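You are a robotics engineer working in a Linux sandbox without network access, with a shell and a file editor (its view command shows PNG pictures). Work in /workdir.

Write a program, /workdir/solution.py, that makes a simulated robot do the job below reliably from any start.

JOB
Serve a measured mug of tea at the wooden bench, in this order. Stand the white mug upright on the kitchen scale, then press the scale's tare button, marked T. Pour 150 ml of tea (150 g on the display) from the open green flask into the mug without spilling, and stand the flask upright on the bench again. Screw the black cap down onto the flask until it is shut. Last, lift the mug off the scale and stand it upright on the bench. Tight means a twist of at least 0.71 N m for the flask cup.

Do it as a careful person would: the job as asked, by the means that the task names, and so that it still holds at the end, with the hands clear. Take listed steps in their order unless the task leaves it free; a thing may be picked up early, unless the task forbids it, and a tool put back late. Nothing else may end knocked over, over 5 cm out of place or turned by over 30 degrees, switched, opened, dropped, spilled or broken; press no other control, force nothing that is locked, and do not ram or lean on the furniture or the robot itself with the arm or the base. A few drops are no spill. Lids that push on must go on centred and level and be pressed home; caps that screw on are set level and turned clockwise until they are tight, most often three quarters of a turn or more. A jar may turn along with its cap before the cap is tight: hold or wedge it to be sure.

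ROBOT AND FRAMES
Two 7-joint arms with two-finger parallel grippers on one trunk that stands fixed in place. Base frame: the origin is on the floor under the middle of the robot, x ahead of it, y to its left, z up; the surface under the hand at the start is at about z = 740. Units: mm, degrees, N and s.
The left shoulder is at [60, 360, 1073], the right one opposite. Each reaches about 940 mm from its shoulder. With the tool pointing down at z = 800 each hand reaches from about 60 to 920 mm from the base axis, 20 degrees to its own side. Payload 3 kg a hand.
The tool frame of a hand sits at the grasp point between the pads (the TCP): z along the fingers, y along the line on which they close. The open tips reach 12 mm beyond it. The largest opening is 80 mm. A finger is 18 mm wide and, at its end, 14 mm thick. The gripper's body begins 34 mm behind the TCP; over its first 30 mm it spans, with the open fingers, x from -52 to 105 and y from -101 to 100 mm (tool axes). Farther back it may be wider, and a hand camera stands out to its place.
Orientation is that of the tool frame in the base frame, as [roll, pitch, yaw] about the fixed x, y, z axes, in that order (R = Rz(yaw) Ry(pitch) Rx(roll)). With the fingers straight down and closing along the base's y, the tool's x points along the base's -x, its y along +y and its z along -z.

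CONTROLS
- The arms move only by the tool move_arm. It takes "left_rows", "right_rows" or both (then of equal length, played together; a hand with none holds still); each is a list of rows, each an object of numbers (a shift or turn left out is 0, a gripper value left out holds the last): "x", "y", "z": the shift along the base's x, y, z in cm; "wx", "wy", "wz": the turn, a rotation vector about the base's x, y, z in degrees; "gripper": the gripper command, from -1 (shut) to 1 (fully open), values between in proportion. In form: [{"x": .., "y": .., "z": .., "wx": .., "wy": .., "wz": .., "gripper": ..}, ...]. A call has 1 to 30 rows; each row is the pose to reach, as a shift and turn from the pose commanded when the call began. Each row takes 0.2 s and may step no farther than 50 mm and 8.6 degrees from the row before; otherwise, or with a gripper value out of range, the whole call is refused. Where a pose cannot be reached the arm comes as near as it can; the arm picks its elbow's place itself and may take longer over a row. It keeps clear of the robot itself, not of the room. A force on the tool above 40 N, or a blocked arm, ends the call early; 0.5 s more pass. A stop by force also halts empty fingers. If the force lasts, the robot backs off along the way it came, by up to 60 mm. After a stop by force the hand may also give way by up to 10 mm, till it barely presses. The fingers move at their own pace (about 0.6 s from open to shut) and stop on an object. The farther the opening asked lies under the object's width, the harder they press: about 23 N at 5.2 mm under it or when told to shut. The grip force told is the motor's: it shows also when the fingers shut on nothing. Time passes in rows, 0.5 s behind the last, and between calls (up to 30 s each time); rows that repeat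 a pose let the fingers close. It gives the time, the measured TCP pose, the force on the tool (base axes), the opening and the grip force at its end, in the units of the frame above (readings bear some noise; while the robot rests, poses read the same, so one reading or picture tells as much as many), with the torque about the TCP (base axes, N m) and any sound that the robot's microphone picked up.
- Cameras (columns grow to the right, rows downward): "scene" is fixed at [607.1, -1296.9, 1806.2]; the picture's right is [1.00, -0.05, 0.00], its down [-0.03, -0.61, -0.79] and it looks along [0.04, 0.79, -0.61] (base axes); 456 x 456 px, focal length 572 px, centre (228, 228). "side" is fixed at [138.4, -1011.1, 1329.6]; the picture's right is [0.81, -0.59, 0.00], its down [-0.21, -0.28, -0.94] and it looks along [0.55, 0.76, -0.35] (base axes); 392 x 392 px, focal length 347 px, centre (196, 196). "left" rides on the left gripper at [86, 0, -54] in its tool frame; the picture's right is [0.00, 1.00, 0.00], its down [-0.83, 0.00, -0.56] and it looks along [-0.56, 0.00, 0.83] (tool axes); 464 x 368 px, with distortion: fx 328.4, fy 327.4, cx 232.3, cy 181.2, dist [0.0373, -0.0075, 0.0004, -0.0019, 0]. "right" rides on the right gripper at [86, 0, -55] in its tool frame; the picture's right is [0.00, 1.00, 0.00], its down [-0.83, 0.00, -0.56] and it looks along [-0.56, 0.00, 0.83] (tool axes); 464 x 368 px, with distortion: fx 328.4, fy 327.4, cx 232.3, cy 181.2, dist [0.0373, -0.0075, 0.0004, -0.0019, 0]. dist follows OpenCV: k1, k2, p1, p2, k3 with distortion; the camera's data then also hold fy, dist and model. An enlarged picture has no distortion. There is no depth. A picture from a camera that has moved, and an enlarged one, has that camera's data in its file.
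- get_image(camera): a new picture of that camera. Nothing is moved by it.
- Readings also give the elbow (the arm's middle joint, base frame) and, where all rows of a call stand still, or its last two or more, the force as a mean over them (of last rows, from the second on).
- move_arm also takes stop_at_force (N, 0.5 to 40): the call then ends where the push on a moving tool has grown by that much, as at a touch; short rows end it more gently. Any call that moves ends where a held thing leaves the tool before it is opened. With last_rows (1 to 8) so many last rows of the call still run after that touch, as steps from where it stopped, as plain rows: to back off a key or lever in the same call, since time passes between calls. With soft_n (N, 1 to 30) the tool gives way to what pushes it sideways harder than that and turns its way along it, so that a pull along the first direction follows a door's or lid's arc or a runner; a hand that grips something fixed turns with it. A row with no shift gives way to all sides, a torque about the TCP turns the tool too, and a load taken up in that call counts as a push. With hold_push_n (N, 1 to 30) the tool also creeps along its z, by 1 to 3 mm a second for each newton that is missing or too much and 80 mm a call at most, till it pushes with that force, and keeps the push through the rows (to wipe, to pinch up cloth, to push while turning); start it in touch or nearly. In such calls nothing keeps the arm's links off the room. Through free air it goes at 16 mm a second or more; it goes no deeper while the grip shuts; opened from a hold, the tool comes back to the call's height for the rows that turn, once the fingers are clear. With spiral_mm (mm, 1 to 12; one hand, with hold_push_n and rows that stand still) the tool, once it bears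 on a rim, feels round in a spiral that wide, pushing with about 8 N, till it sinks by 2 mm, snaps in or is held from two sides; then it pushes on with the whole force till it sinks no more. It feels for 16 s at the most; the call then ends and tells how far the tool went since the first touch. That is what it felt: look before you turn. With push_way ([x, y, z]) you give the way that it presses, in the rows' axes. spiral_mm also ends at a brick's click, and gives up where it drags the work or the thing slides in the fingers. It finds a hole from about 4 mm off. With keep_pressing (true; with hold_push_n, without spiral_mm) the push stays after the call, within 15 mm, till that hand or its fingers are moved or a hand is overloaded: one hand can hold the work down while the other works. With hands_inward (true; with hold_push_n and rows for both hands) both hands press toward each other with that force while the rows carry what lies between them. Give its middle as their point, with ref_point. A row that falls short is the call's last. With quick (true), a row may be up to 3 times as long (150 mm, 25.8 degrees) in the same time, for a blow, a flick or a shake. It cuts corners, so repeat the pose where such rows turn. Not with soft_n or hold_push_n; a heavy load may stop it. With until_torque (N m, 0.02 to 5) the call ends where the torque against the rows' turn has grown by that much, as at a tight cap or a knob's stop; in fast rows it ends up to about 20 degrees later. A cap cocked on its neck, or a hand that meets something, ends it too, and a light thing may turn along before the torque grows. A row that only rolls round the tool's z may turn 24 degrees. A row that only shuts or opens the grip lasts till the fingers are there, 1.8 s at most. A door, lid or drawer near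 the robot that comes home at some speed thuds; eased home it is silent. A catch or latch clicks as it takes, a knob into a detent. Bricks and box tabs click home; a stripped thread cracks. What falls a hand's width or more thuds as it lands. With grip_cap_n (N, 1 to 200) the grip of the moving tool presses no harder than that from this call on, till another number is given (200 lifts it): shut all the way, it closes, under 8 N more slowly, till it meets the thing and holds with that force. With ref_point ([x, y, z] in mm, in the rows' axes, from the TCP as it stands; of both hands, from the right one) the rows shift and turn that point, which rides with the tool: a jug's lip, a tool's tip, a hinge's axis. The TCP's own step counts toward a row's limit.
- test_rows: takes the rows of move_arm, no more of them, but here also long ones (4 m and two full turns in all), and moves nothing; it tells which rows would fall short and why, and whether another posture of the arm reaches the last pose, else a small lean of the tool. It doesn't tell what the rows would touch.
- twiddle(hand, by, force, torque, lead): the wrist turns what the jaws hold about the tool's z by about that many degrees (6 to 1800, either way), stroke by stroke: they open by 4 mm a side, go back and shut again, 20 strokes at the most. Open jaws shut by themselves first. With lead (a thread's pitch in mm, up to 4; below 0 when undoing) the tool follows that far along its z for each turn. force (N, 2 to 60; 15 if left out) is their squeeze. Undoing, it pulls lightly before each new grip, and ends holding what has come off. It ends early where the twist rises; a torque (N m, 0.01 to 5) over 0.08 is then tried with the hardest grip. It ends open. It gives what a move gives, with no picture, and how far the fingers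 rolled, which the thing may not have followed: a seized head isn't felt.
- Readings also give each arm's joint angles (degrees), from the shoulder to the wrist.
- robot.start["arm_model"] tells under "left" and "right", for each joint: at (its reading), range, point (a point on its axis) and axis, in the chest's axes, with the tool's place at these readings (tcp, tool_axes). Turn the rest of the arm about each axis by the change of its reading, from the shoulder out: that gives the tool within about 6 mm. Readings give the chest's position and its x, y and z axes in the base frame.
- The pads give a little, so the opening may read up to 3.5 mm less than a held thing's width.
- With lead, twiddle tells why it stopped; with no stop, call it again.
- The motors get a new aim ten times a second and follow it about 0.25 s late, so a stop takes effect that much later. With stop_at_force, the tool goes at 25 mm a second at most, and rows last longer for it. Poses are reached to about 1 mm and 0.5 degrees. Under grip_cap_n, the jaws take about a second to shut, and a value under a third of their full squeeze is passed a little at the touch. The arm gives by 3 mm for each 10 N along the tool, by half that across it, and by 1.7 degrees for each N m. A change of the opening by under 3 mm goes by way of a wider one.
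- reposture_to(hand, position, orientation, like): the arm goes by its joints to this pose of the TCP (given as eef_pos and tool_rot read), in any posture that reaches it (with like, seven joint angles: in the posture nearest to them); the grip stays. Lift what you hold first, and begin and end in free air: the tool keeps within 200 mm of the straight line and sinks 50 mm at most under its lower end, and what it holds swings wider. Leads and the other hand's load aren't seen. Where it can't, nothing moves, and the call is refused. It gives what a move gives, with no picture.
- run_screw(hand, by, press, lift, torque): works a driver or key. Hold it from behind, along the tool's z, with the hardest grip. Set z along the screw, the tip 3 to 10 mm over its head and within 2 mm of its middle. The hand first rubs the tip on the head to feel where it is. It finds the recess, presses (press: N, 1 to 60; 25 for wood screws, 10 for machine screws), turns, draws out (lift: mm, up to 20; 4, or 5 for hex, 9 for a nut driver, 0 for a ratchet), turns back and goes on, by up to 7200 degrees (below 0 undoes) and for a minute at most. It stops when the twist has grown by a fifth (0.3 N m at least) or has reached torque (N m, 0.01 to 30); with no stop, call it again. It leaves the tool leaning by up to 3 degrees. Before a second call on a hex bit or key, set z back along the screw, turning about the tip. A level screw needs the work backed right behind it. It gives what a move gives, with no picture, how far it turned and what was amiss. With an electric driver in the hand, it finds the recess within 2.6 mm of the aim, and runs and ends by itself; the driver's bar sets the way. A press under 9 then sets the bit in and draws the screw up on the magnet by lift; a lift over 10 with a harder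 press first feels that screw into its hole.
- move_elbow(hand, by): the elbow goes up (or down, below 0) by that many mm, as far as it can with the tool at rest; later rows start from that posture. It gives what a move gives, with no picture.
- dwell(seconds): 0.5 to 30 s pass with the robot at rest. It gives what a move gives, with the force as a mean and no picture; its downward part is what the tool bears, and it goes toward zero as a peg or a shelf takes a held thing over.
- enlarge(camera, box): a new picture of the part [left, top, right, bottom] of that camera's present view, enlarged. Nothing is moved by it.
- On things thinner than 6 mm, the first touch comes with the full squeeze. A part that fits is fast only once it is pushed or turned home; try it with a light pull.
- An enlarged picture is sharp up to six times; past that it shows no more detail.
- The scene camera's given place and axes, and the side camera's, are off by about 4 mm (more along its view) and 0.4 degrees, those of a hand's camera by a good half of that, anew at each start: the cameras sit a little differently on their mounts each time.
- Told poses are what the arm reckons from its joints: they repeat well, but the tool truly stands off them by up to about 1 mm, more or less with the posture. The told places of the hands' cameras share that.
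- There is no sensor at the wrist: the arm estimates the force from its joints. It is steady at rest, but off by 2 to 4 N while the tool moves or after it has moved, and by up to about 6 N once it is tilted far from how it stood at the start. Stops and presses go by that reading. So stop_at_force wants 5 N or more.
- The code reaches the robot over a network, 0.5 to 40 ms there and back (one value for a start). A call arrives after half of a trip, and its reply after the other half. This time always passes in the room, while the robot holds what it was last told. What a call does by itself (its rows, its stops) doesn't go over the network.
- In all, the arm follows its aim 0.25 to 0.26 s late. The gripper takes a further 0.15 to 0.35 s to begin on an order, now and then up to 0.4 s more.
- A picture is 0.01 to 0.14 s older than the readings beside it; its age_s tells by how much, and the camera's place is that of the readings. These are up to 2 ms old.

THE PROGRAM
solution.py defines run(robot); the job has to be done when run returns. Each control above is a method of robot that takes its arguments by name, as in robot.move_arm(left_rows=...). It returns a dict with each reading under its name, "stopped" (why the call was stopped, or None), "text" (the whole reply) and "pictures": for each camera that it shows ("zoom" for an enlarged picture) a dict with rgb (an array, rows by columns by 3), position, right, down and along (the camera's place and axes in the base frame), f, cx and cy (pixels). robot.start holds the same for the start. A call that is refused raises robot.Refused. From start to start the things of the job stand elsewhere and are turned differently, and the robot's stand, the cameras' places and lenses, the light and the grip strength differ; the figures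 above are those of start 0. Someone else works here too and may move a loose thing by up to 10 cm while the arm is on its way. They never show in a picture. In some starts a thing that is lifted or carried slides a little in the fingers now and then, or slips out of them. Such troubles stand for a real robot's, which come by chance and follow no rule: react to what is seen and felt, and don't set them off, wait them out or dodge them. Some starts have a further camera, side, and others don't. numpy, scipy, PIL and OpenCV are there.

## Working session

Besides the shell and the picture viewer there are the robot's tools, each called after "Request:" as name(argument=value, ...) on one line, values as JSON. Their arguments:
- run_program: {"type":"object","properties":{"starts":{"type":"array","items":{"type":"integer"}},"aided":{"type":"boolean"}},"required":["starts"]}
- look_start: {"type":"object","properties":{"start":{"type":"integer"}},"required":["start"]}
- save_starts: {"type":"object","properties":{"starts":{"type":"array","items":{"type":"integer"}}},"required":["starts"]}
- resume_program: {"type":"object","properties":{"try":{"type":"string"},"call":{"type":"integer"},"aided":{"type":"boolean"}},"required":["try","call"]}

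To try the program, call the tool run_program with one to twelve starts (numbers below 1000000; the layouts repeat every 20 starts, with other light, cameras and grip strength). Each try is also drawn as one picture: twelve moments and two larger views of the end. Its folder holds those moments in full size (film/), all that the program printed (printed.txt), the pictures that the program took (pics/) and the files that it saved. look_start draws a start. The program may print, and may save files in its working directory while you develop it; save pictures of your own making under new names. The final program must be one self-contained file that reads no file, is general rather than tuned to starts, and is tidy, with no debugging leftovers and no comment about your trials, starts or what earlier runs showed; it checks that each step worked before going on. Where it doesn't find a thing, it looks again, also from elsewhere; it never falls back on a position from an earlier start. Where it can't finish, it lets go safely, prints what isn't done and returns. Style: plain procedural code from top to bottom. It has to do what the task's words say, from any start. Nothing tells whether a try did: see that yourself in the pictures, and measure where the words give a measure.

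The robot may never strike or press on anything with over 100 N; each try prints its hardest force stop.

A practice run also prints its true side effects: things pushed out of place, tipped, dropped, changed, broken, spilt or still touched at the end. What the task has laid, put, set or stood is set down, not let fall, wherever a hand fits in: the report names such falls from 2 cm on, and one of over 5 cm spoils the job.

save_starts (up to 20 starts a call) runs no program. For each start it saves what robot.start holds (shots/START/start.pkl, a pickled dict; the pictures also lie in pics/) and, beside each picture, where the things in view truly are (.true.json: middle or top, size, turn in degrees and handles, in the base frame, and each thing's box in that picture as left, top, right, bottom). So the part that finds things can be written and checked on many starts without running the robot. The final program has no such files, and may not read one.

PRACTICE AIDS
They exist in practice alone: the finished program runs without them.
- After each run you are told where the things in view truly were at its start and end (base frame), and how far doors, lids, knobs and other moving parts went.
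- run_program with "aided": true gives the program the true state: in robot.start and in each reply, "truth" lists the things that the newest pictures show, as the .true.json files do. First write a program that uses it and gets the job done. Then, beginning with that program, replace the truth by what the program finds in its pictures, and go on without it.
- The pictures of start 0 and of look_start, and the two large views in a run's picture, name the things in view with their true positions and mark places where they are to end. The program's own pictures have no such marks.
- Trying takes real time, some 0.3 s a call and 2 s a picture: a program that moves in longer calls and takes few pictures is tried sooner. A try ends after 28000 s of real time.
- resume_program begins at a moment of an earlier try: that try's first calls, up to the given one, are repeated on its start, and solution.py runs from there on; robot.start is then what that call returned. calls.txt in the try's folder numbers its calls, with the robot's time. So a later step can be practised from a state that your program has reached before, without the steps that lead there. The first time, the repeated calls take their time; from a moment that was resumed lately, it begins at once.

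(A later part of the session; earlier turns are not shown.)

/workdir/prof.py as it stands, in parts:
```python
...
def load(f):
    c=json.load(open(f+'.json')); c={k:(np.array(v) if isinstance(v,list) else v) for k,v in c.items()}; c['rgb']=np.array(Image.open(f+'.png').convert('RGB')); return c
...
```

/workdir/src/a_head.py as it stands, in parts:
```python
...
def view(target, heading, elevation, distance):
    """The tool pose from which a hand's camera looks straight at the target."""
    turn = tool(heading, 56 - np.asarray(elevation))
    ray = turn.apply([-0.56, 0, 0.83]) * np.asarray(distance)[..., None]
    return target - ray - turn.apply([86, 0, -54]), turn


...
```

Request:
run_program(starts=[21,22,23,24,25,26,27,28], aided=true)

```text
start 21: the program ran to its end; ended at 272 s after 241 calls; force stops 0; side effects: none; picture: runs/013_start21/film.png
truly, at the start (base frame, mm): mug middle [697.0, -223.0, 787.0], turned 100.0 degrees; kitchen scale pan top [913.0, -50.0, 758.0], turned -90.0 degrees; kitchen scale tare button middle [809.0, -105.0, 759.0], slid to -0.0 (shut 0.0, open 2.0); vacuum flask middle [688.0, 105.0, 866.0], turned 50.0 degrees; side bench top [790.0, 0.0, 740.0], turned 90.0 degrees; flask cup middle [670.0, 300.0, 773.0], turned 90.0 degrees
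truly, at the end (base frame, mm): mug middle [762.0, -266.0, 787.0], turned 83.0 degrees; kitchen scale pan top [913.0, -50.0, 758.0], turned -90.0 degrees; kitchen scale tare button middle [809.0, -105.0, 759.0], slid to -0.0 (shut 0.0, open 2.0); vacuum flask middle [599.0, 82.0, 866.0], turned 51.0 degrees; side bench top [790.0, 0.0, 740.0], turned 90.0 degrees; flask cup middle [599.0, 82.0, 972.0], turned 82.0 degrees
truly, parts that move: kitchen scale tare button slides from 0 (shut) to 2 (open) mm: -0 at the start, -0 to 1.6 on the way, -0 at the end
POURED 145 82.63685162248636
POURED 152 83.7469077664161
TW the twist at the wrist rose to the torque asked for 186.0
TQ -0.05 [0.31, 0.49, 0.76, 0.7200000000000001, 0.92]
Done: 152 g of tea served, flask shut.

start 22: the program ran to its end; ended at 272 s after 245 calls; force stops 0; side effects: none; picture: runs/013_start22/film.png
truly, at the start (base frame, mm): mug middle [634.0, -425.0, 787.0], turned -111.0 degrees; kitchen scale pan top [607.0, -100.0, 758.0], turned -90.0 degrees; kitchen scale tare button middle [503.0, -155.0, 759.0], slid to -0.0 (shut 0.0, open 2.0); vacuum flask middle [563.0, 118.0, 866.0], turned 141.0 degrees; side bench top [740.0, -50.0, 740.0], turned 90.0 degrees; flask cup middle [620.0, 250.0, 773.0], turned 90.0 degrees
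truly, at the end (base frame, mm): mug middle [627.0, -330.0, 787.0], turned -136.0 degrees; kitchen scale pan top [607.0, -100.0, 758.0], turned -90.0 degrees; kitchen scale tare button middle [503.0, -155.0, 759.0], slid to -0.0 (shut 0.0, open 2.0); vacuum flask middle [539.0, 81.0, 866.0], turned 157.0 degrees; side bench top [740.0, -50.0, 740.0], turned 90.0 degrees; flask cup middle [539.0, 81.0, 972.0], turned 93.0 degrees
truly, parts that move: kitchen scale tare button slides from 0 (shut) to 2 (open) mm: -0 at the start, -0 to 1.5 on the way, -0 at the end
While trying to stand the mug on the scale: the grip on the mug is 0 mm wide.
POURED 147 82.7922717554873
TW the twist at the wrist rose to the torque asked for 181.0
TQ 0.05 [0.25, 0.5199999999999999, 0.41000000000000003, 0.49000000000000005, 0.63, 0.98]
Done: 147 g of tea served, flask shut.

start 23: the program ran to its end; ended at 267 s after 246 calls; force stops 0; side effects: none; picture: runs/013_start23/film.png
truly, at the start (base frame, mm): mug middle [793.0, -385.0, 787.0], turned -132.0 degrees; kitchen scale pan top [904.0, -100.0, 758.0], turned -90.0 degrees; kitchen scale tare button middle [800.0, -155.0, 759.0], slid to -0.0 (shut 0.0, open 2.0); vacuum flask middle [689.0, -26.0, 866.0], turned -163.0 degrees; side bench top [790.0, -50.0, 740.0], turned 90.0 degrees; flask cup middle [670.0, 250.0, 773.0], turned 90.0 degrees
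truly, at the end (base frame, mm): mug middle [755.0, -334.0, 787.0], turned -105.0 degrees; kitchen scale pan top [904.0, -100.0, 758.0], turned -90.0 degrees; kitchen scale tare button middle [800.0, -155.0, 759.0], slid to -0.0 (shut 0.0, open 2.0); vacuum flask middle [598.0, 39.0, 866.0], turned -150.0 degrees; side bench top [790.0, -50.0, 740.0], turned 90.0 degrees; flask cup middle [598.0, 39.0, 972.0], turned 87.0 degrees
truly, parts that move: kitchen scale tare button slides from 0 (shut) to 2 (open) mm: -0 at the start, -0 to 1.4 on the way, -0 at the end
POURED 146 83.39597482543508
POURED 152 83.98810388226833
TW the twist at the wrist rose to the torque asked for 205.0
TQ 0.08 [0.29, 0.68, 1.0499999999999998]
Done: 152 g of tea served, flask shut.

start 24: the program ran to its end; ended at 266 s after 239 calls; force stops 0; side effects: none; picture: runs/013_start24/film.png
truly, at the start (base frame, mm): mug middle [632.0, -248.0, 787.0], turned -167.0 degrees; kitchen scale pan top [848.0, -104.0, 758.0], turned -90.0 degrees; kitchen scale tare button middle [744.0, -159.0, 759.0], slid to -0.0 (shut 0.0, open 2.0); vacuum flask middle [910.0, 166.0, 866.0], turned -107.0 degrees; side bench top [790.0, 0.0, 740.0], turned 90.0 degrees; flask cup middle [670.0, 300.0, 773.0], turned 90.0 degrees
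truly, at the end (base frame, mm): mug middle [747.0, -308.0, 787.0], turned 134.0 degrees; kitchen scale pan top [848.0, -104.0, 758.0], turned -90.0 degrees; kitchen scale tare button middle [744.0, -159.0, 759.0], slid to -0.0 (shut 0.0, open 2.0); vacuum flask middle [602.0, 82.0, 866.0], turned -115.0 degrees; side bench top [790.0, 0.0, 740.0], turned 90.0 degrees; flask cup middle [602.0, 82.0, 972.0], turned 75.0 degrees
truly, parts that move: kitchen scale tare button slides from 0 (shut) to 2 (open) mm: -0 at the start, -0 to 1.6 on the way, -0 at the end
POURED 146 82.71776393579151
POURED 159 84.17974868455401
TW the twist at the wrist rose to the torque asked for 205.0
TQ -0.18 [0.27, 0.72, 0.8200000000000001, 1.3]
Done: 159 g of tea served, flask shut.

start 25: the program crashed; ended at 3 s after 5 calls; force stops 0; side effects: none; picture: runs/013_start25/film.png
truly, at the start (base frame, mm): mug middle [535.0, -341.0, 787.0], turned 52.0 degrees; kitchen scale pan top [798.0, -165.0, 758.0], turned -90.0 degrees; kitchen scale tare button middle [694.0, -220.0, 759.0], slid to -0.0 (shut 0.0, open 2.0); vacuum flask middle [507.0, 217.0, 866.0], turned 15.0 degrees; side bench top [740.0, -50.0, 740.0], turned 90.0 degrees
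truly, at the end (base frame, mm): mug middle [535.0, -341.0, 787.0], turned 52.0 degrees; kitchen scale pan top [798.0, -165.0, 758.0], turned -90.0 degrees; kitchen scale tare button middle [694.0, -220.0, 759.0], slid to -0.0 (shut 0.0, open 2.0); vacuum flask middle [507.0, 217.0, 866.0], turned 15.0 degrees; side bench top [740.0, -50.0, 740.0], turned 90.0 degrees
truly, parts that move: kitchen scale tare button slides from 0 (shut) to 2 (open) mm: -0 at the start, -0 to -0 on the way, -0 at the end
Traceback (most recent call last):
  File "solution.py", line 964, in run
    try: _run(_Spy(robot))
         ~~~~^^^^^^^^^^^^^
  File "solution.py", line 908, in run
    step(robot)
    ~~~~^^^^^^^
  File "solution.py", line 500, in first_look
    survey(robot)
    ~~~~~~^^^^^^^
  File "solution.py", line 495, in survey
    for n in ('mug', 'flask', 'cap'): world[n] = true_foot(n)
                                                 ~~~~~~~~~^^^
  File "solution.py", line 485, in true_foot
    t = TRUTH[key]; p = np.array(t['centre'], float)
        ~~~~~^^^^^
KeyError: 'flask cup'

start 26: the program crashed; ended at 3 s after 5 calls; force stops 0; side effects: none; picture: runs/013_start26/film.png
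truly, at the start (base frame, mm): mug middle [514.0, -222.0, 787.0], turned -127.0 degrees; kitchen scale pan top [739.0, -150.0, 758.0], turned -90.0 degrees; kitchen scale tare button middle [635.0, -205.0, 759.0], slid to -0.0 (shut 0.0, open 2.0); vacuum flask middle [688.0, 50.0, 866.0], turned -159.0 degrees; side bench top [540.0, -100.0, 740.0], turned 90.0 degrees; kitchen scale middle [721.0, -150.0, 749.0], turned -90.0 degrees
truly, at the end (base frame, mm): mug middle [514.0, -222.0, 787.0], turned -127.0 degrees; kitchen scale pan top [739.0, -150.0, 758.0], turned -90.0 degrees; kitchen scale tare button middle [635.0, -205.0, 759.0], slid to -0.0 (shut 0.0, open 2.0); vacuum flask middle [688.0, 50.0, 866.0], turned -159.0 degrees; side bench top [540.0, -100.0, 740.0], turned 90.0 degrees
truly, parts that move: kitchen scale tare button slides from 0 (shut) to 2 (open) mm: -0 at the start, -0 to -0 on the way, -0 at the end
Traceback (most recent call last):
  File "solution.py", line 964, in run
    try: _run(_Spy(robot))
         ~~~~^^^^^^^^^^^^^
  File "solution.py", line 908, in run
    step(robot)
    ~~~~^^^^^^^
  File "solution.py", line 500, in first_look
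    survey(robot)
    ~~~~~~^^^^^^^
  File "solution.py", line 495, in survey
    for n in ('mug', 'flask', 'cap'): world[n] = true_foot(n)
                                                 ~~~~~~~~~^^^
  File "solution.py", line 485, in true_foot
    t = TRUTH[key]; p = np.array(t['centre'], float)
        ~~~~~^^^^^
KeyError: 'flask cup'

start 27: the program ran to its end; ended at 263 s after 246 calls; force stops 0; side effects: none; picture: runs/013_start27/film.png
truly, at the start (base frame, mm): mug middle [513.0, -250.0, 787.0], turned 135.0 degrees; kitchen scale pan top [667.0, 0.0, 758.0], turned -90.0 degrees; kitchen scale tare button middle [563.0, -55.0, 759.0], slid to -0.0 (shut 0.0, open 2.0); vacuum flask middle [574.0, 157.0, 866.0], turned -19.0 degrees; side bench top [740.0, 50.0, 740.0], turned 90.0 degrees; flask cup middle [620.0, 350.0, 773.0], turned 90.0 degrees
truly, at the end (base frame, mm): mug middle [667.0, -231.0, 787.0], turned 139.0 degrees; kitchen scale pan top [667.0, 0.0, 758.0], turned -90.0 degrees; kitchen scale tare button middle [563.0, -55.0, 759.0], slid to -0.0 (shut 0.0, open 2.0); vacuum flask middle [539.0, 160.0, 866.0], turned 6.0 degrees; side bench top [740.0, 50.0, 740.0], turned 90.0 degrees; flask cup middle [539.0, 160.0, 972.0], turned 85.0 degrees
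truly, parts that move: kitchen scale tare button slides from 0 (shut) to 2 (open) mm: -0 at the start, -0 to 1.6 on the way, -0 at the end
solution.py:513: RuntimeWarning: invalid value encountered in arccos
  LOGF.write('   read %r tip %.1f t %.1f\n' % (s, np.degrees(np.arccos(pose_of('left')[1].as_matrix()[2, 0])), state['clock']))
POURED 146 83.08505300568572
POURED 153 84.0164692349799
TW the twist at the wrist rose to the torque asked for 191.0
TQ -0.03 [0.26, 0.49, 0.76, 1.07]
Done: 153 g of tea served, flask shut.

start 28: the program ran to its end; ended at 286 s after 257 calls; force stops 0; side effects: none; picture: runs/013_start28/film.png
truly, at the start (base frame, mm): mug middle [636.0, -486.0, 787.0], turned -74.0 degrees; kitchen scale pan top [798.0, -107.0, 758.0], turned -90.0 degrees; kitchen scale tare button middle [694.0, -162.0, 759.0], slid to -0.0 (shut 0.0, open 2.0); vacuum flask middle [794.0, 78.0, 866.0], turned -103.0 degrees; side bench top [740.0, 0.0, 740.0], turned 90.0 degrees; flask cup middle [620.0, 300.0, 773.0], turned 90.0 degrees
truly, at the end (base frame, mm): mug middle [775.0, -327.0, 787.0], turned -27.0 degrees; kitchen scale pan top [798.0, -107.0, 758.0], turned -90.0 degrees; kitchen scale tare button middle [694.0, -162.0, 759.0], slid to -0.0 (shut 0.0, open 2.0); vacuum flask middle [559.0, 82.0, 866.0], turned -115.0 degrees; side bench top [740.0, 0.0, 740.0], turned 90.0 degrees; flask cup middle [559.0, 82.0, 972.0], turned 63.0 degrees
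truly, parts that move: kitchen scale tare button slides from 0 (shut) to 2 (open) mm: -0 at the start, -0 to 1.5 on the way, -0 at the end
POURED 146 83.3585524610015
POURED 158 84.31161057304112
TW the twist at the wrist rose to the torque asked for 205.0
TQ -0.16 [0.21000000000000002, 0.47, 0.8300000000000001, 0.76, 0.78, 0.88]
TW the twist at the wrist rose to the torque asked for 1.0
TQ -0.13 [0.27, 0.5, 0.83, 1.1400000000000001]
Done: 158 g of tea served, flask shut.
```

```bash
cd /workdir; cat > lg.sh <<'E'
for d in "$@"; do echo "== $d"; grep -a "JUMP\|{\|While\|Not done\|out of reach\|MISS" $d/log.txt | cut -c1-210; grep -a "read\|POURED" $d/log.txt | awk '/POURED/{printf "[%s] ",$3; next} $2!="'"'0g'"'" && $4>70 {gsub(/[g'"'"']/,"",$2); printf "%s@%s ",$2,$4}' | cut -c1-600; echo; grep -a "IN=" $d/log.txt | sed 's/^\([0-9]*\) [0-9]*s \([a-z_]*\).*IN=\([^ ]*\) tilt=\([0-9.]*\).*/\2 \3 \1/' | awk '{split($2,a,","); if($1!=p||(a[1]-x)^2+(a[2]-y)^2+(a[3]-z)^2>6){printf "%s%s#%s ",($1!=p?"| ":""),$2,$3; x=a[1];y=a[2];z=a[3]} p=$1}'; echo; done
E
sh lg.sh runs/013_start2[123478]; head -24 runs/013_start22/log.txt | tail -19 | cut -c1-160
```

```text
== runs/013_start21
300@73.9 39s@r 40s@r 13@82.7 35@82.7 47@82.7 56@82.7 63@82.7 68@82.7 73@82.7 77@83.3 84@83.3 90@83.4 96@84.1 106@84.1 112@84.1 117@84.1 122@84.1 125@84.1 128@84.1 131@84.1 133@84.1 134@84.1 134@84.1 135@84.8 138@84.8 142@84.8 146@84.8 148@84.5 104s@r 145@78.6 105s@r 145@78.6 [145] 145@83.3 145@83.6 145@84.2 145@84.5 146@85.1 149@85.0 114s@r 152@79.9 115s@r 152@79.9 [152] 122s@r 123s@r 

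| 15,53,36#12 | -10,-1,6#47 | 0,-0,15#199 3,-0,14#207 | 18,53,35#234 
== runs/013_start22
   JUMP mug [ 634. -425.  787.] -> [ 592. -454.  787.] yaw -108.0 tilt 0
PRINT While trying to stand the mug on the scale: the grip on the mug is 0 mm wide.
300@73.9 53s@r 54s@r 16@82.8 39@82.5 48@82.5 56@82.5 62@82.5 67@82.6 72@82.9 78@83.2 85@83.4 92@83.5 98@83.7 104@83.9 111@84.0 116@84.1 120@84.4 127@84.5 132@84.5 136@84.2 138@84.2 141@84.2 143@83.9 143@83.9 144@83.9 144@83.9 145@84.0 146@84.2 146@84.2 147@84.4 149@84.6 117s@r 147@78.8 118s@r 147@78.8 [147] 125s@r 126s@r 

| 2,-54,34#22 | -9,0,5#55 | 1,-0,15#200 | 14,-47,34#237 
== runs/013_start23
   JUMP cap [601.  39. 975.] -> [598.  39. 972.] yaw 87.0 tilt 0
300@74.0 38s@r 39s@r 9@82.7 28@82.7 38@82.8 47@82.8 54@82.8 58@82.8 63@82.8 66@83.3 74@83.6 81@83.7 86@83.6 91@84.4 102@84.5 108@84.6 114@84.6 119@84.6 123@84.6 127@84.6 130@84.6 132@84.6 134@84.6 135@84.6 136@84.6 137@84.6 138@84.6 139@84.6 139@85.1 142@85.1 145@85.1 148@85.1 102s@r 146@79.2 102s@r 146@79.3 [146] 146@84.2 146@84.4 146@85.2 147@85.4 150@85.4 110s@r 152@80.3 111s@r 152@80.4 [152] 118s@r 119s@r 

| 26,-48,28#11 | -8,-1,4#43 -9,1,6#174 | -1,0,15#204 4,-0,14#213 | 22,-52,32#238 
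== runs/013_start24
300@74.1 38s@r 39s@r 8@82.5 28@82.5 39@82.5 47@82.5 53@82.5 58@82.5 63@83.2 71@83.2 77@83.5 83@83.6 91@83.9 97@84.0 104@84.2 110@84.4 116@84.4 121@84.6 127@84.6 130@84.6 134@84.6 136@84.6 139@84.6 141@84.6 143@84.6 145@84.6 147@84.6 149@84.6 101s@r 146@78.4 102s@r 146@78.5 [146] 146@83.3 146@83.6 146@84.2 146@84.8 146@85.0 148@85.7 154@85.7 112s@r 159@80.0 113s@r 159@80.0 [159] 120s@r 121s@r 

| 19,47,32#11 | -9,-0,5#44 | -0,-0,14#197 | 17,49,31#232 
== runs/013_start27
   JUMP cap [543. 161. 975.] -> [539. 159. 972.] yaw 85.0 tilt 0
300@73.9 37s@r 38s@r 14@82.8 32@82.6 41@82.6 48@82.6 54@83.3 65@83.2 71@83.3 76@83.3 80@83.9 89@83.9 95@84.1 101@84.0 105@84.7 115@84.7 121@84.7 126@84.7 131@84.7 134@84.7 137@84.5 138@84.5 139@84.5 140@84.5 140@84.5 141@84.7 143@84.7 144@84.7 144@84.7 146@84.9 147@84.9 149@85.1 101s@r 146@79.1 102s@r 146@79.1 [146] 146@83.8 146@84.0 146@84.8 147@85.2 147@85.2 149@85.4 111s@r 153@80.1 112s@r 153@80.1 [153] 119s@r 120s@r 

| 9,50,34#12 | -8,-0,5#44 | -0,0,16#204 4,1,15#213 | 11,49,34#239 
== runs/013_start28
300@74.0 40s@r 41s@r 7@82.4 23@82.3 32@82.4 39@82.3 44@82.3 48@83.1 59@83.1 65@83.1 70@83.2 76@83.8 85@84.1 94@84.1 99@84.1 104@84.1 109@84.8 118@84.8 123@84.8 128@84.8 132@84.8 135@84.5 136@84.5 137@84.5 137@84.5 138@84.5 138@84.5 139@84.8 141@84.8 143@85.0 146@85.0 148@85.0 103s@r 146@79.3 104s@r 146@79.3 [146] 146@84.0 146@84.3 146@85.1 146@85.5 148@85.8 154@85.8 112s@r 158@80.3 113s@r 158@80.3 [158] 120s@r 121s@r 

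| -13,-49,34#11 | -9,-0,6#45 | -0,0,15#206 2,0,13#215 | -15,-46,33#250 
6 7s mug_on_scale/carry_mug/travel/move r p=644,-371,906 F=0,1,1 w=80.2 q=-1,19,-0,120,0,42,3
7 pic right mug_on_scale/carry_mug/confirm
8 9s mug_on_scale/carry_mug/move r p=645,-370,860 F=-1,0,-0 w=35.7 q=-0,24,-0,120,-0,36,4
   JUMP mug [ 634. -425.  787.] -> [ 592. -454.  787.] yaw -108.0 tilt 0
9 11s mug_on_scale/carry_mug/take r p=643,-371,820 F=-0,0,-0 w=35.7 q=-0,29,-0,120,-0,32,4
10 12s mug_on_scale/carry_mug/take/grip r p=643,-371,820 F=-0,0,0 w=0.0 q=-1,29,-0,120,-0,32,4
PRINT While trying to stand the mug on the scale: the grip on the mug is 0 mm wide.
11 14s clear_hands/let_go/grip r p=643,-371,820 F=-0,0,0 w=36.1 q=-1,29,-0,120,-0,32,4
12 15s clear_hands/let_go r p=644,-370,900 F=0,-0,1 w=36.1 q=-0,19,-0,120,-0,41,4
13 16s clear_hands/park/travel/move l p=556,200,1226 F=0,0,1 w=80.2 q=12,4,4,89,4,103,16
14 19s clear_hands/park/travel/move r p=556,-259,1226 F=1,1,-0 w=80.2 q=5,1,5,92,3,102,11
15 pic left survey
16 pic right survey
17 24s mug_on_scale/carry_mug/travel/move r p=603,-400,905 F=-0,2,1 w=80.2 q=-2,14,-2,128,1,39,3
18 pic right mug_on_scale/carry_mug/confirm
19 25s mug_on_scale/carry_mug/move r p=603,-399,860 F=-0,1,1 w=36.1 q=-2,19,-2,129,1,32,3
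20 27s mug_on_scale/carry_mug/take r p=603,-400,820 F=0,0,0 w=36.1 q=-2,24,-2,128,2,28,3
21 28s mug_on_scale/carry_mug/take/grip r p=603,-399,821 F=1,0,3 w=4.6 q=-2,24,-2,128,1,28,3
22 30s mug_on_scale/carry_mug/lift/move r p=603,-399,862 F=0,0,-3 w=4.6 q=-2,18,-2,129,2,33,3 IN=2,-54,34 tilt=2
```

```bash
cd /workdir
grep -ah "heard" runs/013_start2*/log.txt | sed 's/.*\[heard/[heard/' | sort | uniq -c; cat > data.py <<'E'
import pickle,glob,numpy as np
def u(d): return np.array([np.cos(np.radians(d)),np.sin(np.radians(d)),0])
def truths(T):
    o={}
    if 'mug' in T:
        t=T['mug']; p=np.array(t['centre'])-19*u(t['yaw']); p[2]-=47; o['mug']=p; o['handle']=t['yaw']
    if 'vacuum flask' in T: o['flask']=np.array(T['vacuum flask']['centre'])-[0,0,126]
    if 'flask cup' in T: o['cap']=np.array(T['flask cup']['centre'])-[0,0,33]
    if 'kitchen scale pan' in T: o['scale']=np.array(T['kitchen scale pan']['top'])
    elif 'kitchen scale' in T: o['scale']=np.array(T['kitchen scale']['centre'])+[18,0,9]
    if 'side bench' in T: o['bench']=np.array(T['side bench']['top'])
    return o
def items(pat='runs/01[3-9]_*'):
    for d in sorted(glob.glob(pat)):
        try: P=pickle.load(open(d+'/pics.pkl','rb'))
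        except Exception: continue
        for it in P:
            if it.get('pic') is not None: it['run']=d[5:]; it['T']=truths(it['truth']); yield it
E
python - <<'E'
from data import *; from PIL import Image
I=[it for it in items() if it['kind']=='get_image' and it['where'].startswith('first_look') and it['cam']!='scene']
M=np.vstack([np.hstack([it['pic']['rgb'] for it in I[k:k+4]]) for k in range(0,16,4)]); Image.fromarray(M).resize((1484,1177)).save('pics/m.png')
print([(it['where'],it['cam']) for it in items('runs/013_start21') if it['kind']=='get_image'])
E
```

```text
      6 [heard: click] [stopped in row 10 (right hand): the force on the tool changed by as much as was asked; the commanded pose now lies on the row's line, as far along as the tool got]
[('first_look/survey', 'left'), ('first_look/survey', 'right'), ('first_look/survey', 'scene'), ('mug_on_scale/carry_mug/confirm', 'right'), ('mug_on_scale/carry_mug/confirm', 'right'), ('tare/confirm', 'right'), ('pour/survey', 'left'), ('pour/survey', 'right'), ('pour/grip_flask/confirm', 'left'), ('pour/grip_flask/confirm', 'left'), ('pour/confirm', 'right'), ('pour', 'left'), ('pour', 'left'), ('pour', 'right'), ('pour/stand_flask/confirm', 'left'), ('close_flask/survey', 'left'), ('close_flask/survey', 'right'), ('close_flask/grip_flask/confirm', 'right'), ('close_flask/grip_flask/confirm', 'right'), ('close_flask/confirm', 'left'), ('close_flask/confirm', 'left'), ('close_flask', 'left'), ('close_flask', 'left'), ('close_flask', 'left'), ('close_flask', 'right'), ('mug_on_bench/survey', 'left'), ('mug_on_bench/survey', 'right'), ('mug_on_bench/carry_mug/confirm', 'right'), ('mug_on_bench/carry_mug/confirm', 'right')]
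```

View /workdir/pics/m.png

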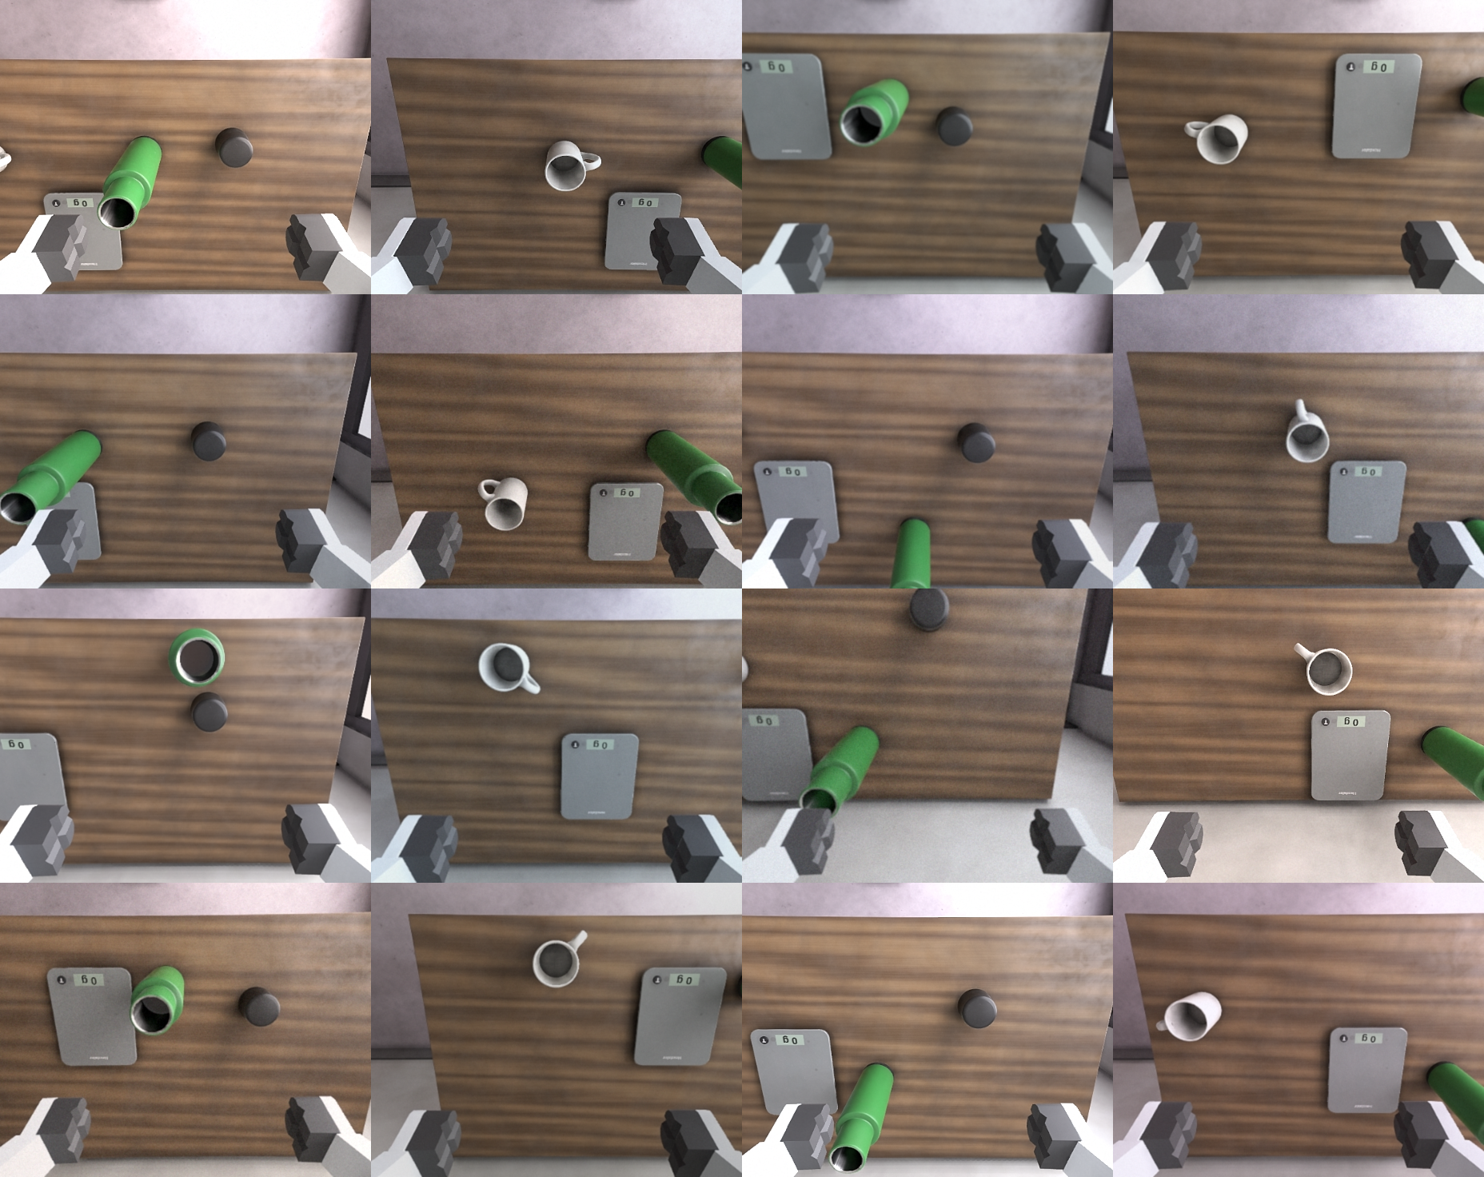

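```bash
cd /workdir && cat build.sh && cat src/a_head.py && cat src/b_arm.py
```

```text
cd /workdir
case $1 in
 fake) python - <<'P'
s=''.join(open('src/'+f).read() for f in('a_head.py','b_arm.py','c_fake.py','d_plan.py','e_job.py','z_dbg.py'))
open('solution.py','w').write(s.replace('__LIB__',open('lib1.py').read().replace("if __name__=='__main__':","if 0:")))
P
;;
 dbg) cat src/a_head.py src/b_arm.py src/c_see.py src/d_plan.py src/e_job.py src/z_dbg.py > solution.py;;
 *) cat src/a_head.py src/b_arm.py src/c_see.py src/d_plan.py src/e_job.py > solution.py;;
esac
python -m py_compile solution.py && wc -l solution.py
"""Serve a measured mug of tea: mug on the scale, tare, pour, cap the flask, mug on the bench.

The right hand carries the mug by its rim, presses the tare button, reads the display and steadies
the flask. The left hand pours and screws the cap on. Lengths are in mm, angles in degrees.
"""
import cv2
import numpy as np
from scipy.spatial.transform import Rotation

UP = np.array([0.0, 0.0, 1.0])
BENCH = 740.0
PAN = BENCH + 18
PORTION = 150
TIGHT = 0.9

# Round things, as (radius, height) from the foot up.
SHAPE = {'mug': [(38, 2), (40, 94)],
         'flask': [(38, 2), (38, 189), (27, 197), (27, 253)],
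         'cap': [(37, 1), (34, 65)]}
MOUTH = 253
# Places on the scale, from the middle of its pan, with the display toward -x.
PLATE = np.array([-18.0, 0, 0])
PLATE_HALF = np.array([110.0, 85])
BUTTON = np.array([-104.0, -55, 3])
DISPLAY = np.array([-104.0, 0.5, 0.5])
# Heights of the grips above the foot of each thing.
RIM_GRIP, POUR_GRIP, HOLD_GRIP, CAP_GRIP = 80, 135, 85, 48

HANDS = ('left', 'right')
OTHER = {'left': 'right', 'right': 'left'}
SIDE = {'left': 1, 'right': -1}
DOWN_POSTURE = np.array([5.0, -5, 5, 110, 0, 80, 10])
LEVEL_POSTURE = np.array([60.0, 10, -35, 130, -110, 65, -35])
# The gripper's body, camera and wrist as balls (x, y, z, radius) in the tool frame.
GRIPPER = np.array([[0, y, -64, 31] for y in (-72, -36, 0, 36, 72)]
                   + [[86, 0, -54, 28], [50, 0, -70, 22], [-32, 0, -58, 24]]
                   + [[0, y, -120, 46] for y in (-40, 0, 40)] + [[0, 0, -185, 54], [0, 0, -245, 50]], float)
# The forearm as balls (part of the way from wrist to elbow, inward offset, radius).
FOREARM = np.array([[0, 0, 56], [0, 75, 56], [0.18, 80, 48], [0.36, 55, 52], [0.55, 0, 62], [0.8, 0, 70], [1, 0, 80]])
NO_LOAD = np.zeros((0, 4))
MUG_LOAD = np.array([[0, y, 30, 45] for y in (-45, 45)], float)
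FLASK_LOAD = np.array([[x, 0, 5, 41] for x in (-102, -55, -10, 30)] + [[95, 0, 5, 30]], float)
CAP_LOAD = np.array([[0, 0, 8, 42]], float)

state = {}
world = {}
held = {}
lens_shift = {}


class Trouble(Exception):
    """A step did not come out as it should."""


# ---------------------------------------------------------------- geometry

def toward(angle):
    a = np.radians(angle)
    return np.stack([np.cos(a), np.sin(a), np.zeros_like(a)], -1)


def bearing(v):
    return np.degrees(np.arctan2(v[..., 1], v[..., 0]))


def wrap(angle):
    return (angle + 180) % 360 - 180


def apart(a, b):
    return np.linalg.norm((a - b)[..., :2], axis=-1)


def off_line(points, a, b):
    """Level distance from the points to the stretch between a and b."""
    way = (b - a) * [1, 1, 0]
    part = np.clip(((points - a) * way).sum(-1) / (way * way).sum(-1), 0, 1)
    return apart(points, a + part[..., None] * way)


def grid(*axes):
    return np.stack(np.meshgrid(*axes, indexing='ij'), -1).reshape(-1, len(axes)).astype(float)


def tool(heading, lean=0, roll=0):
    """Fingers leaning from straight down toward the heading; at roll 0 the camera is behind them."""
    angles = np.stack(np.broadcast_arrays(heading, 180 - np.asarray(lean), roll), -1)
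    return Rotation.from_euler('ZYZ', angles, degrees=True)


def level(heading, tip=0):
    """Fingers level with the camera on top, tipped to the right."""
    return tool(heading, 90, 180 + np.asarray(tip))


def back(pose, by):
    return pose[0] - by * pose[1].apply(UP), pose[1]


def above(pose, by):
    return pose[0] + np.multiply.outer(by, UP), pose[1]


def between(a, b, part):
    turn = (b[1] * a[1].inv()).as_rotvec()
    return a[0] + part * (b[0] - a[0]), Rotation.from_rotvec(part * turn) * a[1]


def view(target, heading, elevation, distance):
    """The tool pose from which a hand's camera looks straight at the target."""
    turn = tool(heading, 56 - np.asarray(elevation))
    ray = turn.apply([-0.56, 0, 0.83]) * np.asarray(distance)[..., None]
    return target - ray - turn.apply([86, 0, -54]), turn


def on_scale(place):
    return world['scale'] + Rotation.from_euler('z', world['scale turn'], degrees=True).apply(place)


def spot_room(spots, skip):
    """Distance from places on the bench to its edges and to the other things."""
    low, high = world['bench']
    room = np.minimum(spots[:, :2] - low, high - spots[:, :2]).min(1)
    local = Rotation.from_euler('z', -world['scale turn'], degrees=True).apply(spots - on_scale(PLATE))
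    room = np.minimum(room, np.linalg.norm(np.maximum(abs(local[:, :2]) - PLATE_HALF, 0), axis=1))
    for x, y, radius, _ in posts(skip):
        room = np.minimum(room, apart(spots, np.array([x, y, 0])) - radius)
    return room


def posts(skip):
    """The things in the way, as upright cylinders (x, y, radius, top)."""
    parts = [('flask', world['flask'], 38, 195), ('flask', world['flask'], 28, MOUTH),
             ('cap', world['cap'], 37, 66), ('mug', world['mug'], 40, 95),
             ('handle', world['mug'] + 60 * toward(world['handle']), 17, 85)]
    return [(p[0], p[1], radius, p[2] + height) for name, p, radius, height in parts if name not in skip]


# ---------------------------------------------------------------- planning

def chain(hand, joints):
    """Tool poses, joint points and joint axes for many sets of joint angles."""
    model = state['arm_model'][hand]
    turn = np.tile(np.array(state['chest axes']).T, (len(joints), 1, 1))
    shift = np.array(state['chest position'])
    points, axes = [], []
    for angle, at, point, axis in zip(joints.T, model['at'], model['point'], model['axis']):
        points.append(turn @ point + shift)
        axes.append(turn @ axis)
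        turn = turn @ Rotation.from_rotvec(np.outer(angle - at, axis), degrees=True).as_matrix()
        shift = points[-1] - turn @ point
    return turn @ model['tcp'] + shift, turn @ np.transpose(model['tool_axes']), np.stack(points, 1), np.stack(axes, 1)


def solve(hand, pose, joints, rounds):
    """Joint angles for many poses, by small steps from the given ones, and how far each falls short."""
    low, high = np.transpose(state['arm_model'][hand]['range'])
    for _ in range(rounds):
        tcp, turn, points, axes = chain(hand, joints)
        twist = (pose[1] * Rotation.from_matrix(turn).inv()).as_rotvec()
        error = np.hstack([(pose[0] - tcp) / 300, twist])
        jacobian = np.concatenate([np.cross(axes, tcp[:, None] - points) / 300, axes], 2).transpose(0, 2, 1)
        ease = -0.05 * ((2 * joints - low - high) / (high - low))[..., None] ** 7
        square = jacobian @ jacobian.transpose(0, 2, 1) + 1e-3 * np.eye(6)
        step = (ease + jacobian.transpose(0, 2, 1) @ np.linalg.solve(square, error[..., None] - jacobian @ ease))[..., 0]
        step *= 0.35 / np.maximum(abs(step).max(1, keepdims=True), 0.35)
        joints = np.clip(joints + np.degrees(step), low, high)
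    return joints, 300 * np.linalg.norm(error, axis=1)


def balls(hand, joints, gap=80, load=NO_LOAD):
    """Centres and radii of balls that fill the fingers, their load, the gripper and the forearm."""
    tcp, turn, points, axes = chain(hand, joints)
    fingers = [[0, s * (gap / 2 + r - 4), z, r] for s in (1, -1) for z, r in ((2, 11), (-20, 15))]
    local = np.vstack([fingers, load, GRIPPER])
    wrist, elbow, inward = points[:, 4:5], points[:, 3:4], -SIDE[hand] * axes[:, 5:6]
    forearm = wrist + FOREARM[:, :1] * (elbow - wrist) + FOREARM[:, 1:2] * inward
    centres = np.concatenate([tcp[:, None] + local[:, :3] @ turn.transpose(0, 2, 1), forearm], 1)
    return centres, np.r_[local[:, 3], FOREARM[:, 2]]


def strain(hand, route, joints, skip=(), gap=80, load=NO_LOAD, parts=1, alone=False):
    """How awkward each of many routes is, by its room and its joints' play, and the joints at its end."""
    count = max(len(np.atleast_2d(p)) for p, _ in route)
    joints = np.broadcast_to(joints, (count, 7))
    low, high = np.transpose(state['arm_model'][hand]['range'])
    low[3] = 32
    others, other_radii = balls(OTHER[hand], joints_of(OTHER[hand])[None])
    poses = [between(a, b, (k + 1) / parts) for a, b in zip(route, route[1:]) for k in range(parts)]
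    costs = []
    for pose in route[:1] + poses:
        before = joints
        joints, short = solve(hand, pose, joints, 6 if costs else 16)
        centres, radii = balls(hand, joints, gap, load)
        room = world['bench'][1][0] - centres[..., 0]
        loose = slice(4 + len(load), None)
        room[:, loose] = np.minimum(room[:, loose], centres[:, loose, 2] - PAN + 20)
        for x, y, radius, top in posts(skip):
            beside = np.maximum(apart(centres, np.array([x, y, 0])) - radius, 0)
            room = np.minimum(room, np.hypot(beside, np.maximum(centres[..., 2] - top, 0)))
        if not alone:
            gaps = np.linalg.norm(centres[:, :, None] - others[0], axis=3) - other_radii
            room = np.minimum(room, gaps.min(2) - 15)
        room = (room - radii).min(1)
        play = np.minimum(joints - low, high - joints).min(1)
        costs.append((np.maximum(40 - room, 0) / 10) ** 2 + 10 * np.maximum(8 - room, 0)
                     + (np.maximum(22 - play, 0) / 5) ** 2 + 20 * np.maximum(short - 2, 0)
                     + (abs(joints - before).max(1) / 60) ** 2)
    return np.max(costs, 0) + 0.2 * np.mean(costs, 0), joints


def cheapest(cost, what):
    if not len(cost) or cost.min() > 100:
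        raise Trouble('no room or reach to ' + what)
    return cost.argmin()


def shoulder(hand):
    return chain(hand, joints_of(hand)[None])[2][0, 0]


# ---------------------------------------------------------------- moving

def call(control, **arguments):
    """Use a control and keep its readings; a link that leant on something counts as a stop."""
    reply = control(**arguments)
    leaning = [line for line in reply['text'].splitlines() if 'leant on' in line]
    state.update(reply, stopped=reply['stopped'] or '; '.join(leaning))
    return state


def joints_of(hand):
    return np.array(state[hand + '_joint angles'], float)


def pose_of(hand):
    return np.array(state[hand + '_eef_pos'], float), Rotation.from_euler('xyz', state[hand + '_tool_rot'], degrees=True)


def glide(robot, hand, pose, step=35, turn=7, gripper=None, start=None, **options):
    """Go straight to the pose, at so many mm and degrees a row. Returns why it stopped, if it did."""
    while True:
        here, start = start or pose_of(hand), None
        shift, twist = pose[0] - here[0], (pose[1] * here[1].inv()).as_rotvec(degrees=True)
        count = int(max(np.linalg.norm(shift) / step, np.linalg.norm(twist) / turn)) + 1
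        rows = [dict(zip(('x', 'y', 'z', 'wx', 'wy', 'wz'), (np.r_[shift / 10, twist] * (k + 1) / count).tolist()))
                for k in range(min(count, 30))]
        if gripper is not None:
            rows[0]['gripper'] = gripper
        stopped = call(robot.move_arm, **{hand + '_rows': rows}, **options)['stopped']
        if stopped or count <= 30 or np.linalg.norm(pose_of(hand)[0] - here[0]) < 1:
            return stopped


def move(robot, hand, pose, within=6, **options):
    """A glide that has to arrive, with whatever the hand holds."""
    for _ in range(3):
        stopped = glide(robot, hand, pose, **options)
        if stopped or (hand in held and state[hand + '_grip_width'] < 2):
            raise Trouble('the %s hand was stopped: %s' % (hand, stopped or 'it lost its load'))
        miss = np.linalg.norm(pose_of(hand)[0] - pose[0])
        if miss < within:
            return
    if miss > 6:
        raise Trouble('the %s hand fell short by %.0f mm' % (hand, miss))


def travel(robot, hand, pose, load=NO_LOAD, skip=(), **options):
    """Move to the pose, over whatever stands in the way."""
    here = pose_of(hand)
    height, rise, sink = grid(np.arange(min(here[0][2], pose[0][2]), 1260, 40), (0, 1), (0, 1)).T
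    route = [here, above(here, rise * (height - here[0][2])), above(pose, sink * (height - pose[0][2])), pose]
    cost, _ = strain(hand, route, joints_of(hand), skip, state[hand + '_grip_width'], load, parts=6)
    length = sum(np.linalg.norm(b[0] - a[0], axis=-1) for a, b in zip(route, route[1:]))
    best = (cost + length / 300).argmin()
    for (places, turn), end in ((route[1], here), (route[2], pose)):
        if abs(places[best, 2] - end[0][2]) > 5:
            glide_on(robot, hand, (places[best], turn), **options)
    move(robot, hand, pose, **options)


def glide_on(robot, hand, pose, **options):
    """A glide to a point on the way, which need not be met exactly."""
    stopped = glide(robot, hand, pose, **options)
    if stopped:
        raise Trouble('the %s hand was stopped: %s' % (hand, stopped))


def grip(robot, hand, command):
    call(robot.move_arm, **{hand + '_rows': [{'gripper': command}] * 3})
    return state[hand + '_grip_width']


def lookout(hand):
    return view(np.array([670, 230 * SIDE[hand] - 30, BENCH]), 0, 72, 590)


def ready(hand):
    return np.array([640.0, 230 * SIDE[hand], 1150]), level(30 * SIDE[hand])


def is_level(hand):
    return pose_of(hand)[1].apply(UP)[2] > -0.3


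def swing(robot, hand, pose, posture):
    """Change between the posture for pointing down and the one for level fingers."""
    like, _ = solve(hand, pose, posture[None], 30)
    reply = call(robot.reposture_to, hand=hand, position=pose[0].tolist(), like=like[0].tolist(),
                 orientation=(pose[1] * Rotation.from_rotvec([0, 2e-3, 0])).as_euler('xyz', degrees=True).tolist())
    if reply['stopped']:
        raise Trouble('the %s arm was stopped: %s' % (hand, reply['stopped']))


def park(robot, hand):
    """Bring an empty hand up to where its camera overlooks its half of the bench."""
    if is_level(hand):
        travel(robot, hand, ready(hand))
        swing(robot, hand, lookout(hand), DOWN_POSTURE)
    else:
        travel(robot, hand, lookout(hand), gripper=1)
```

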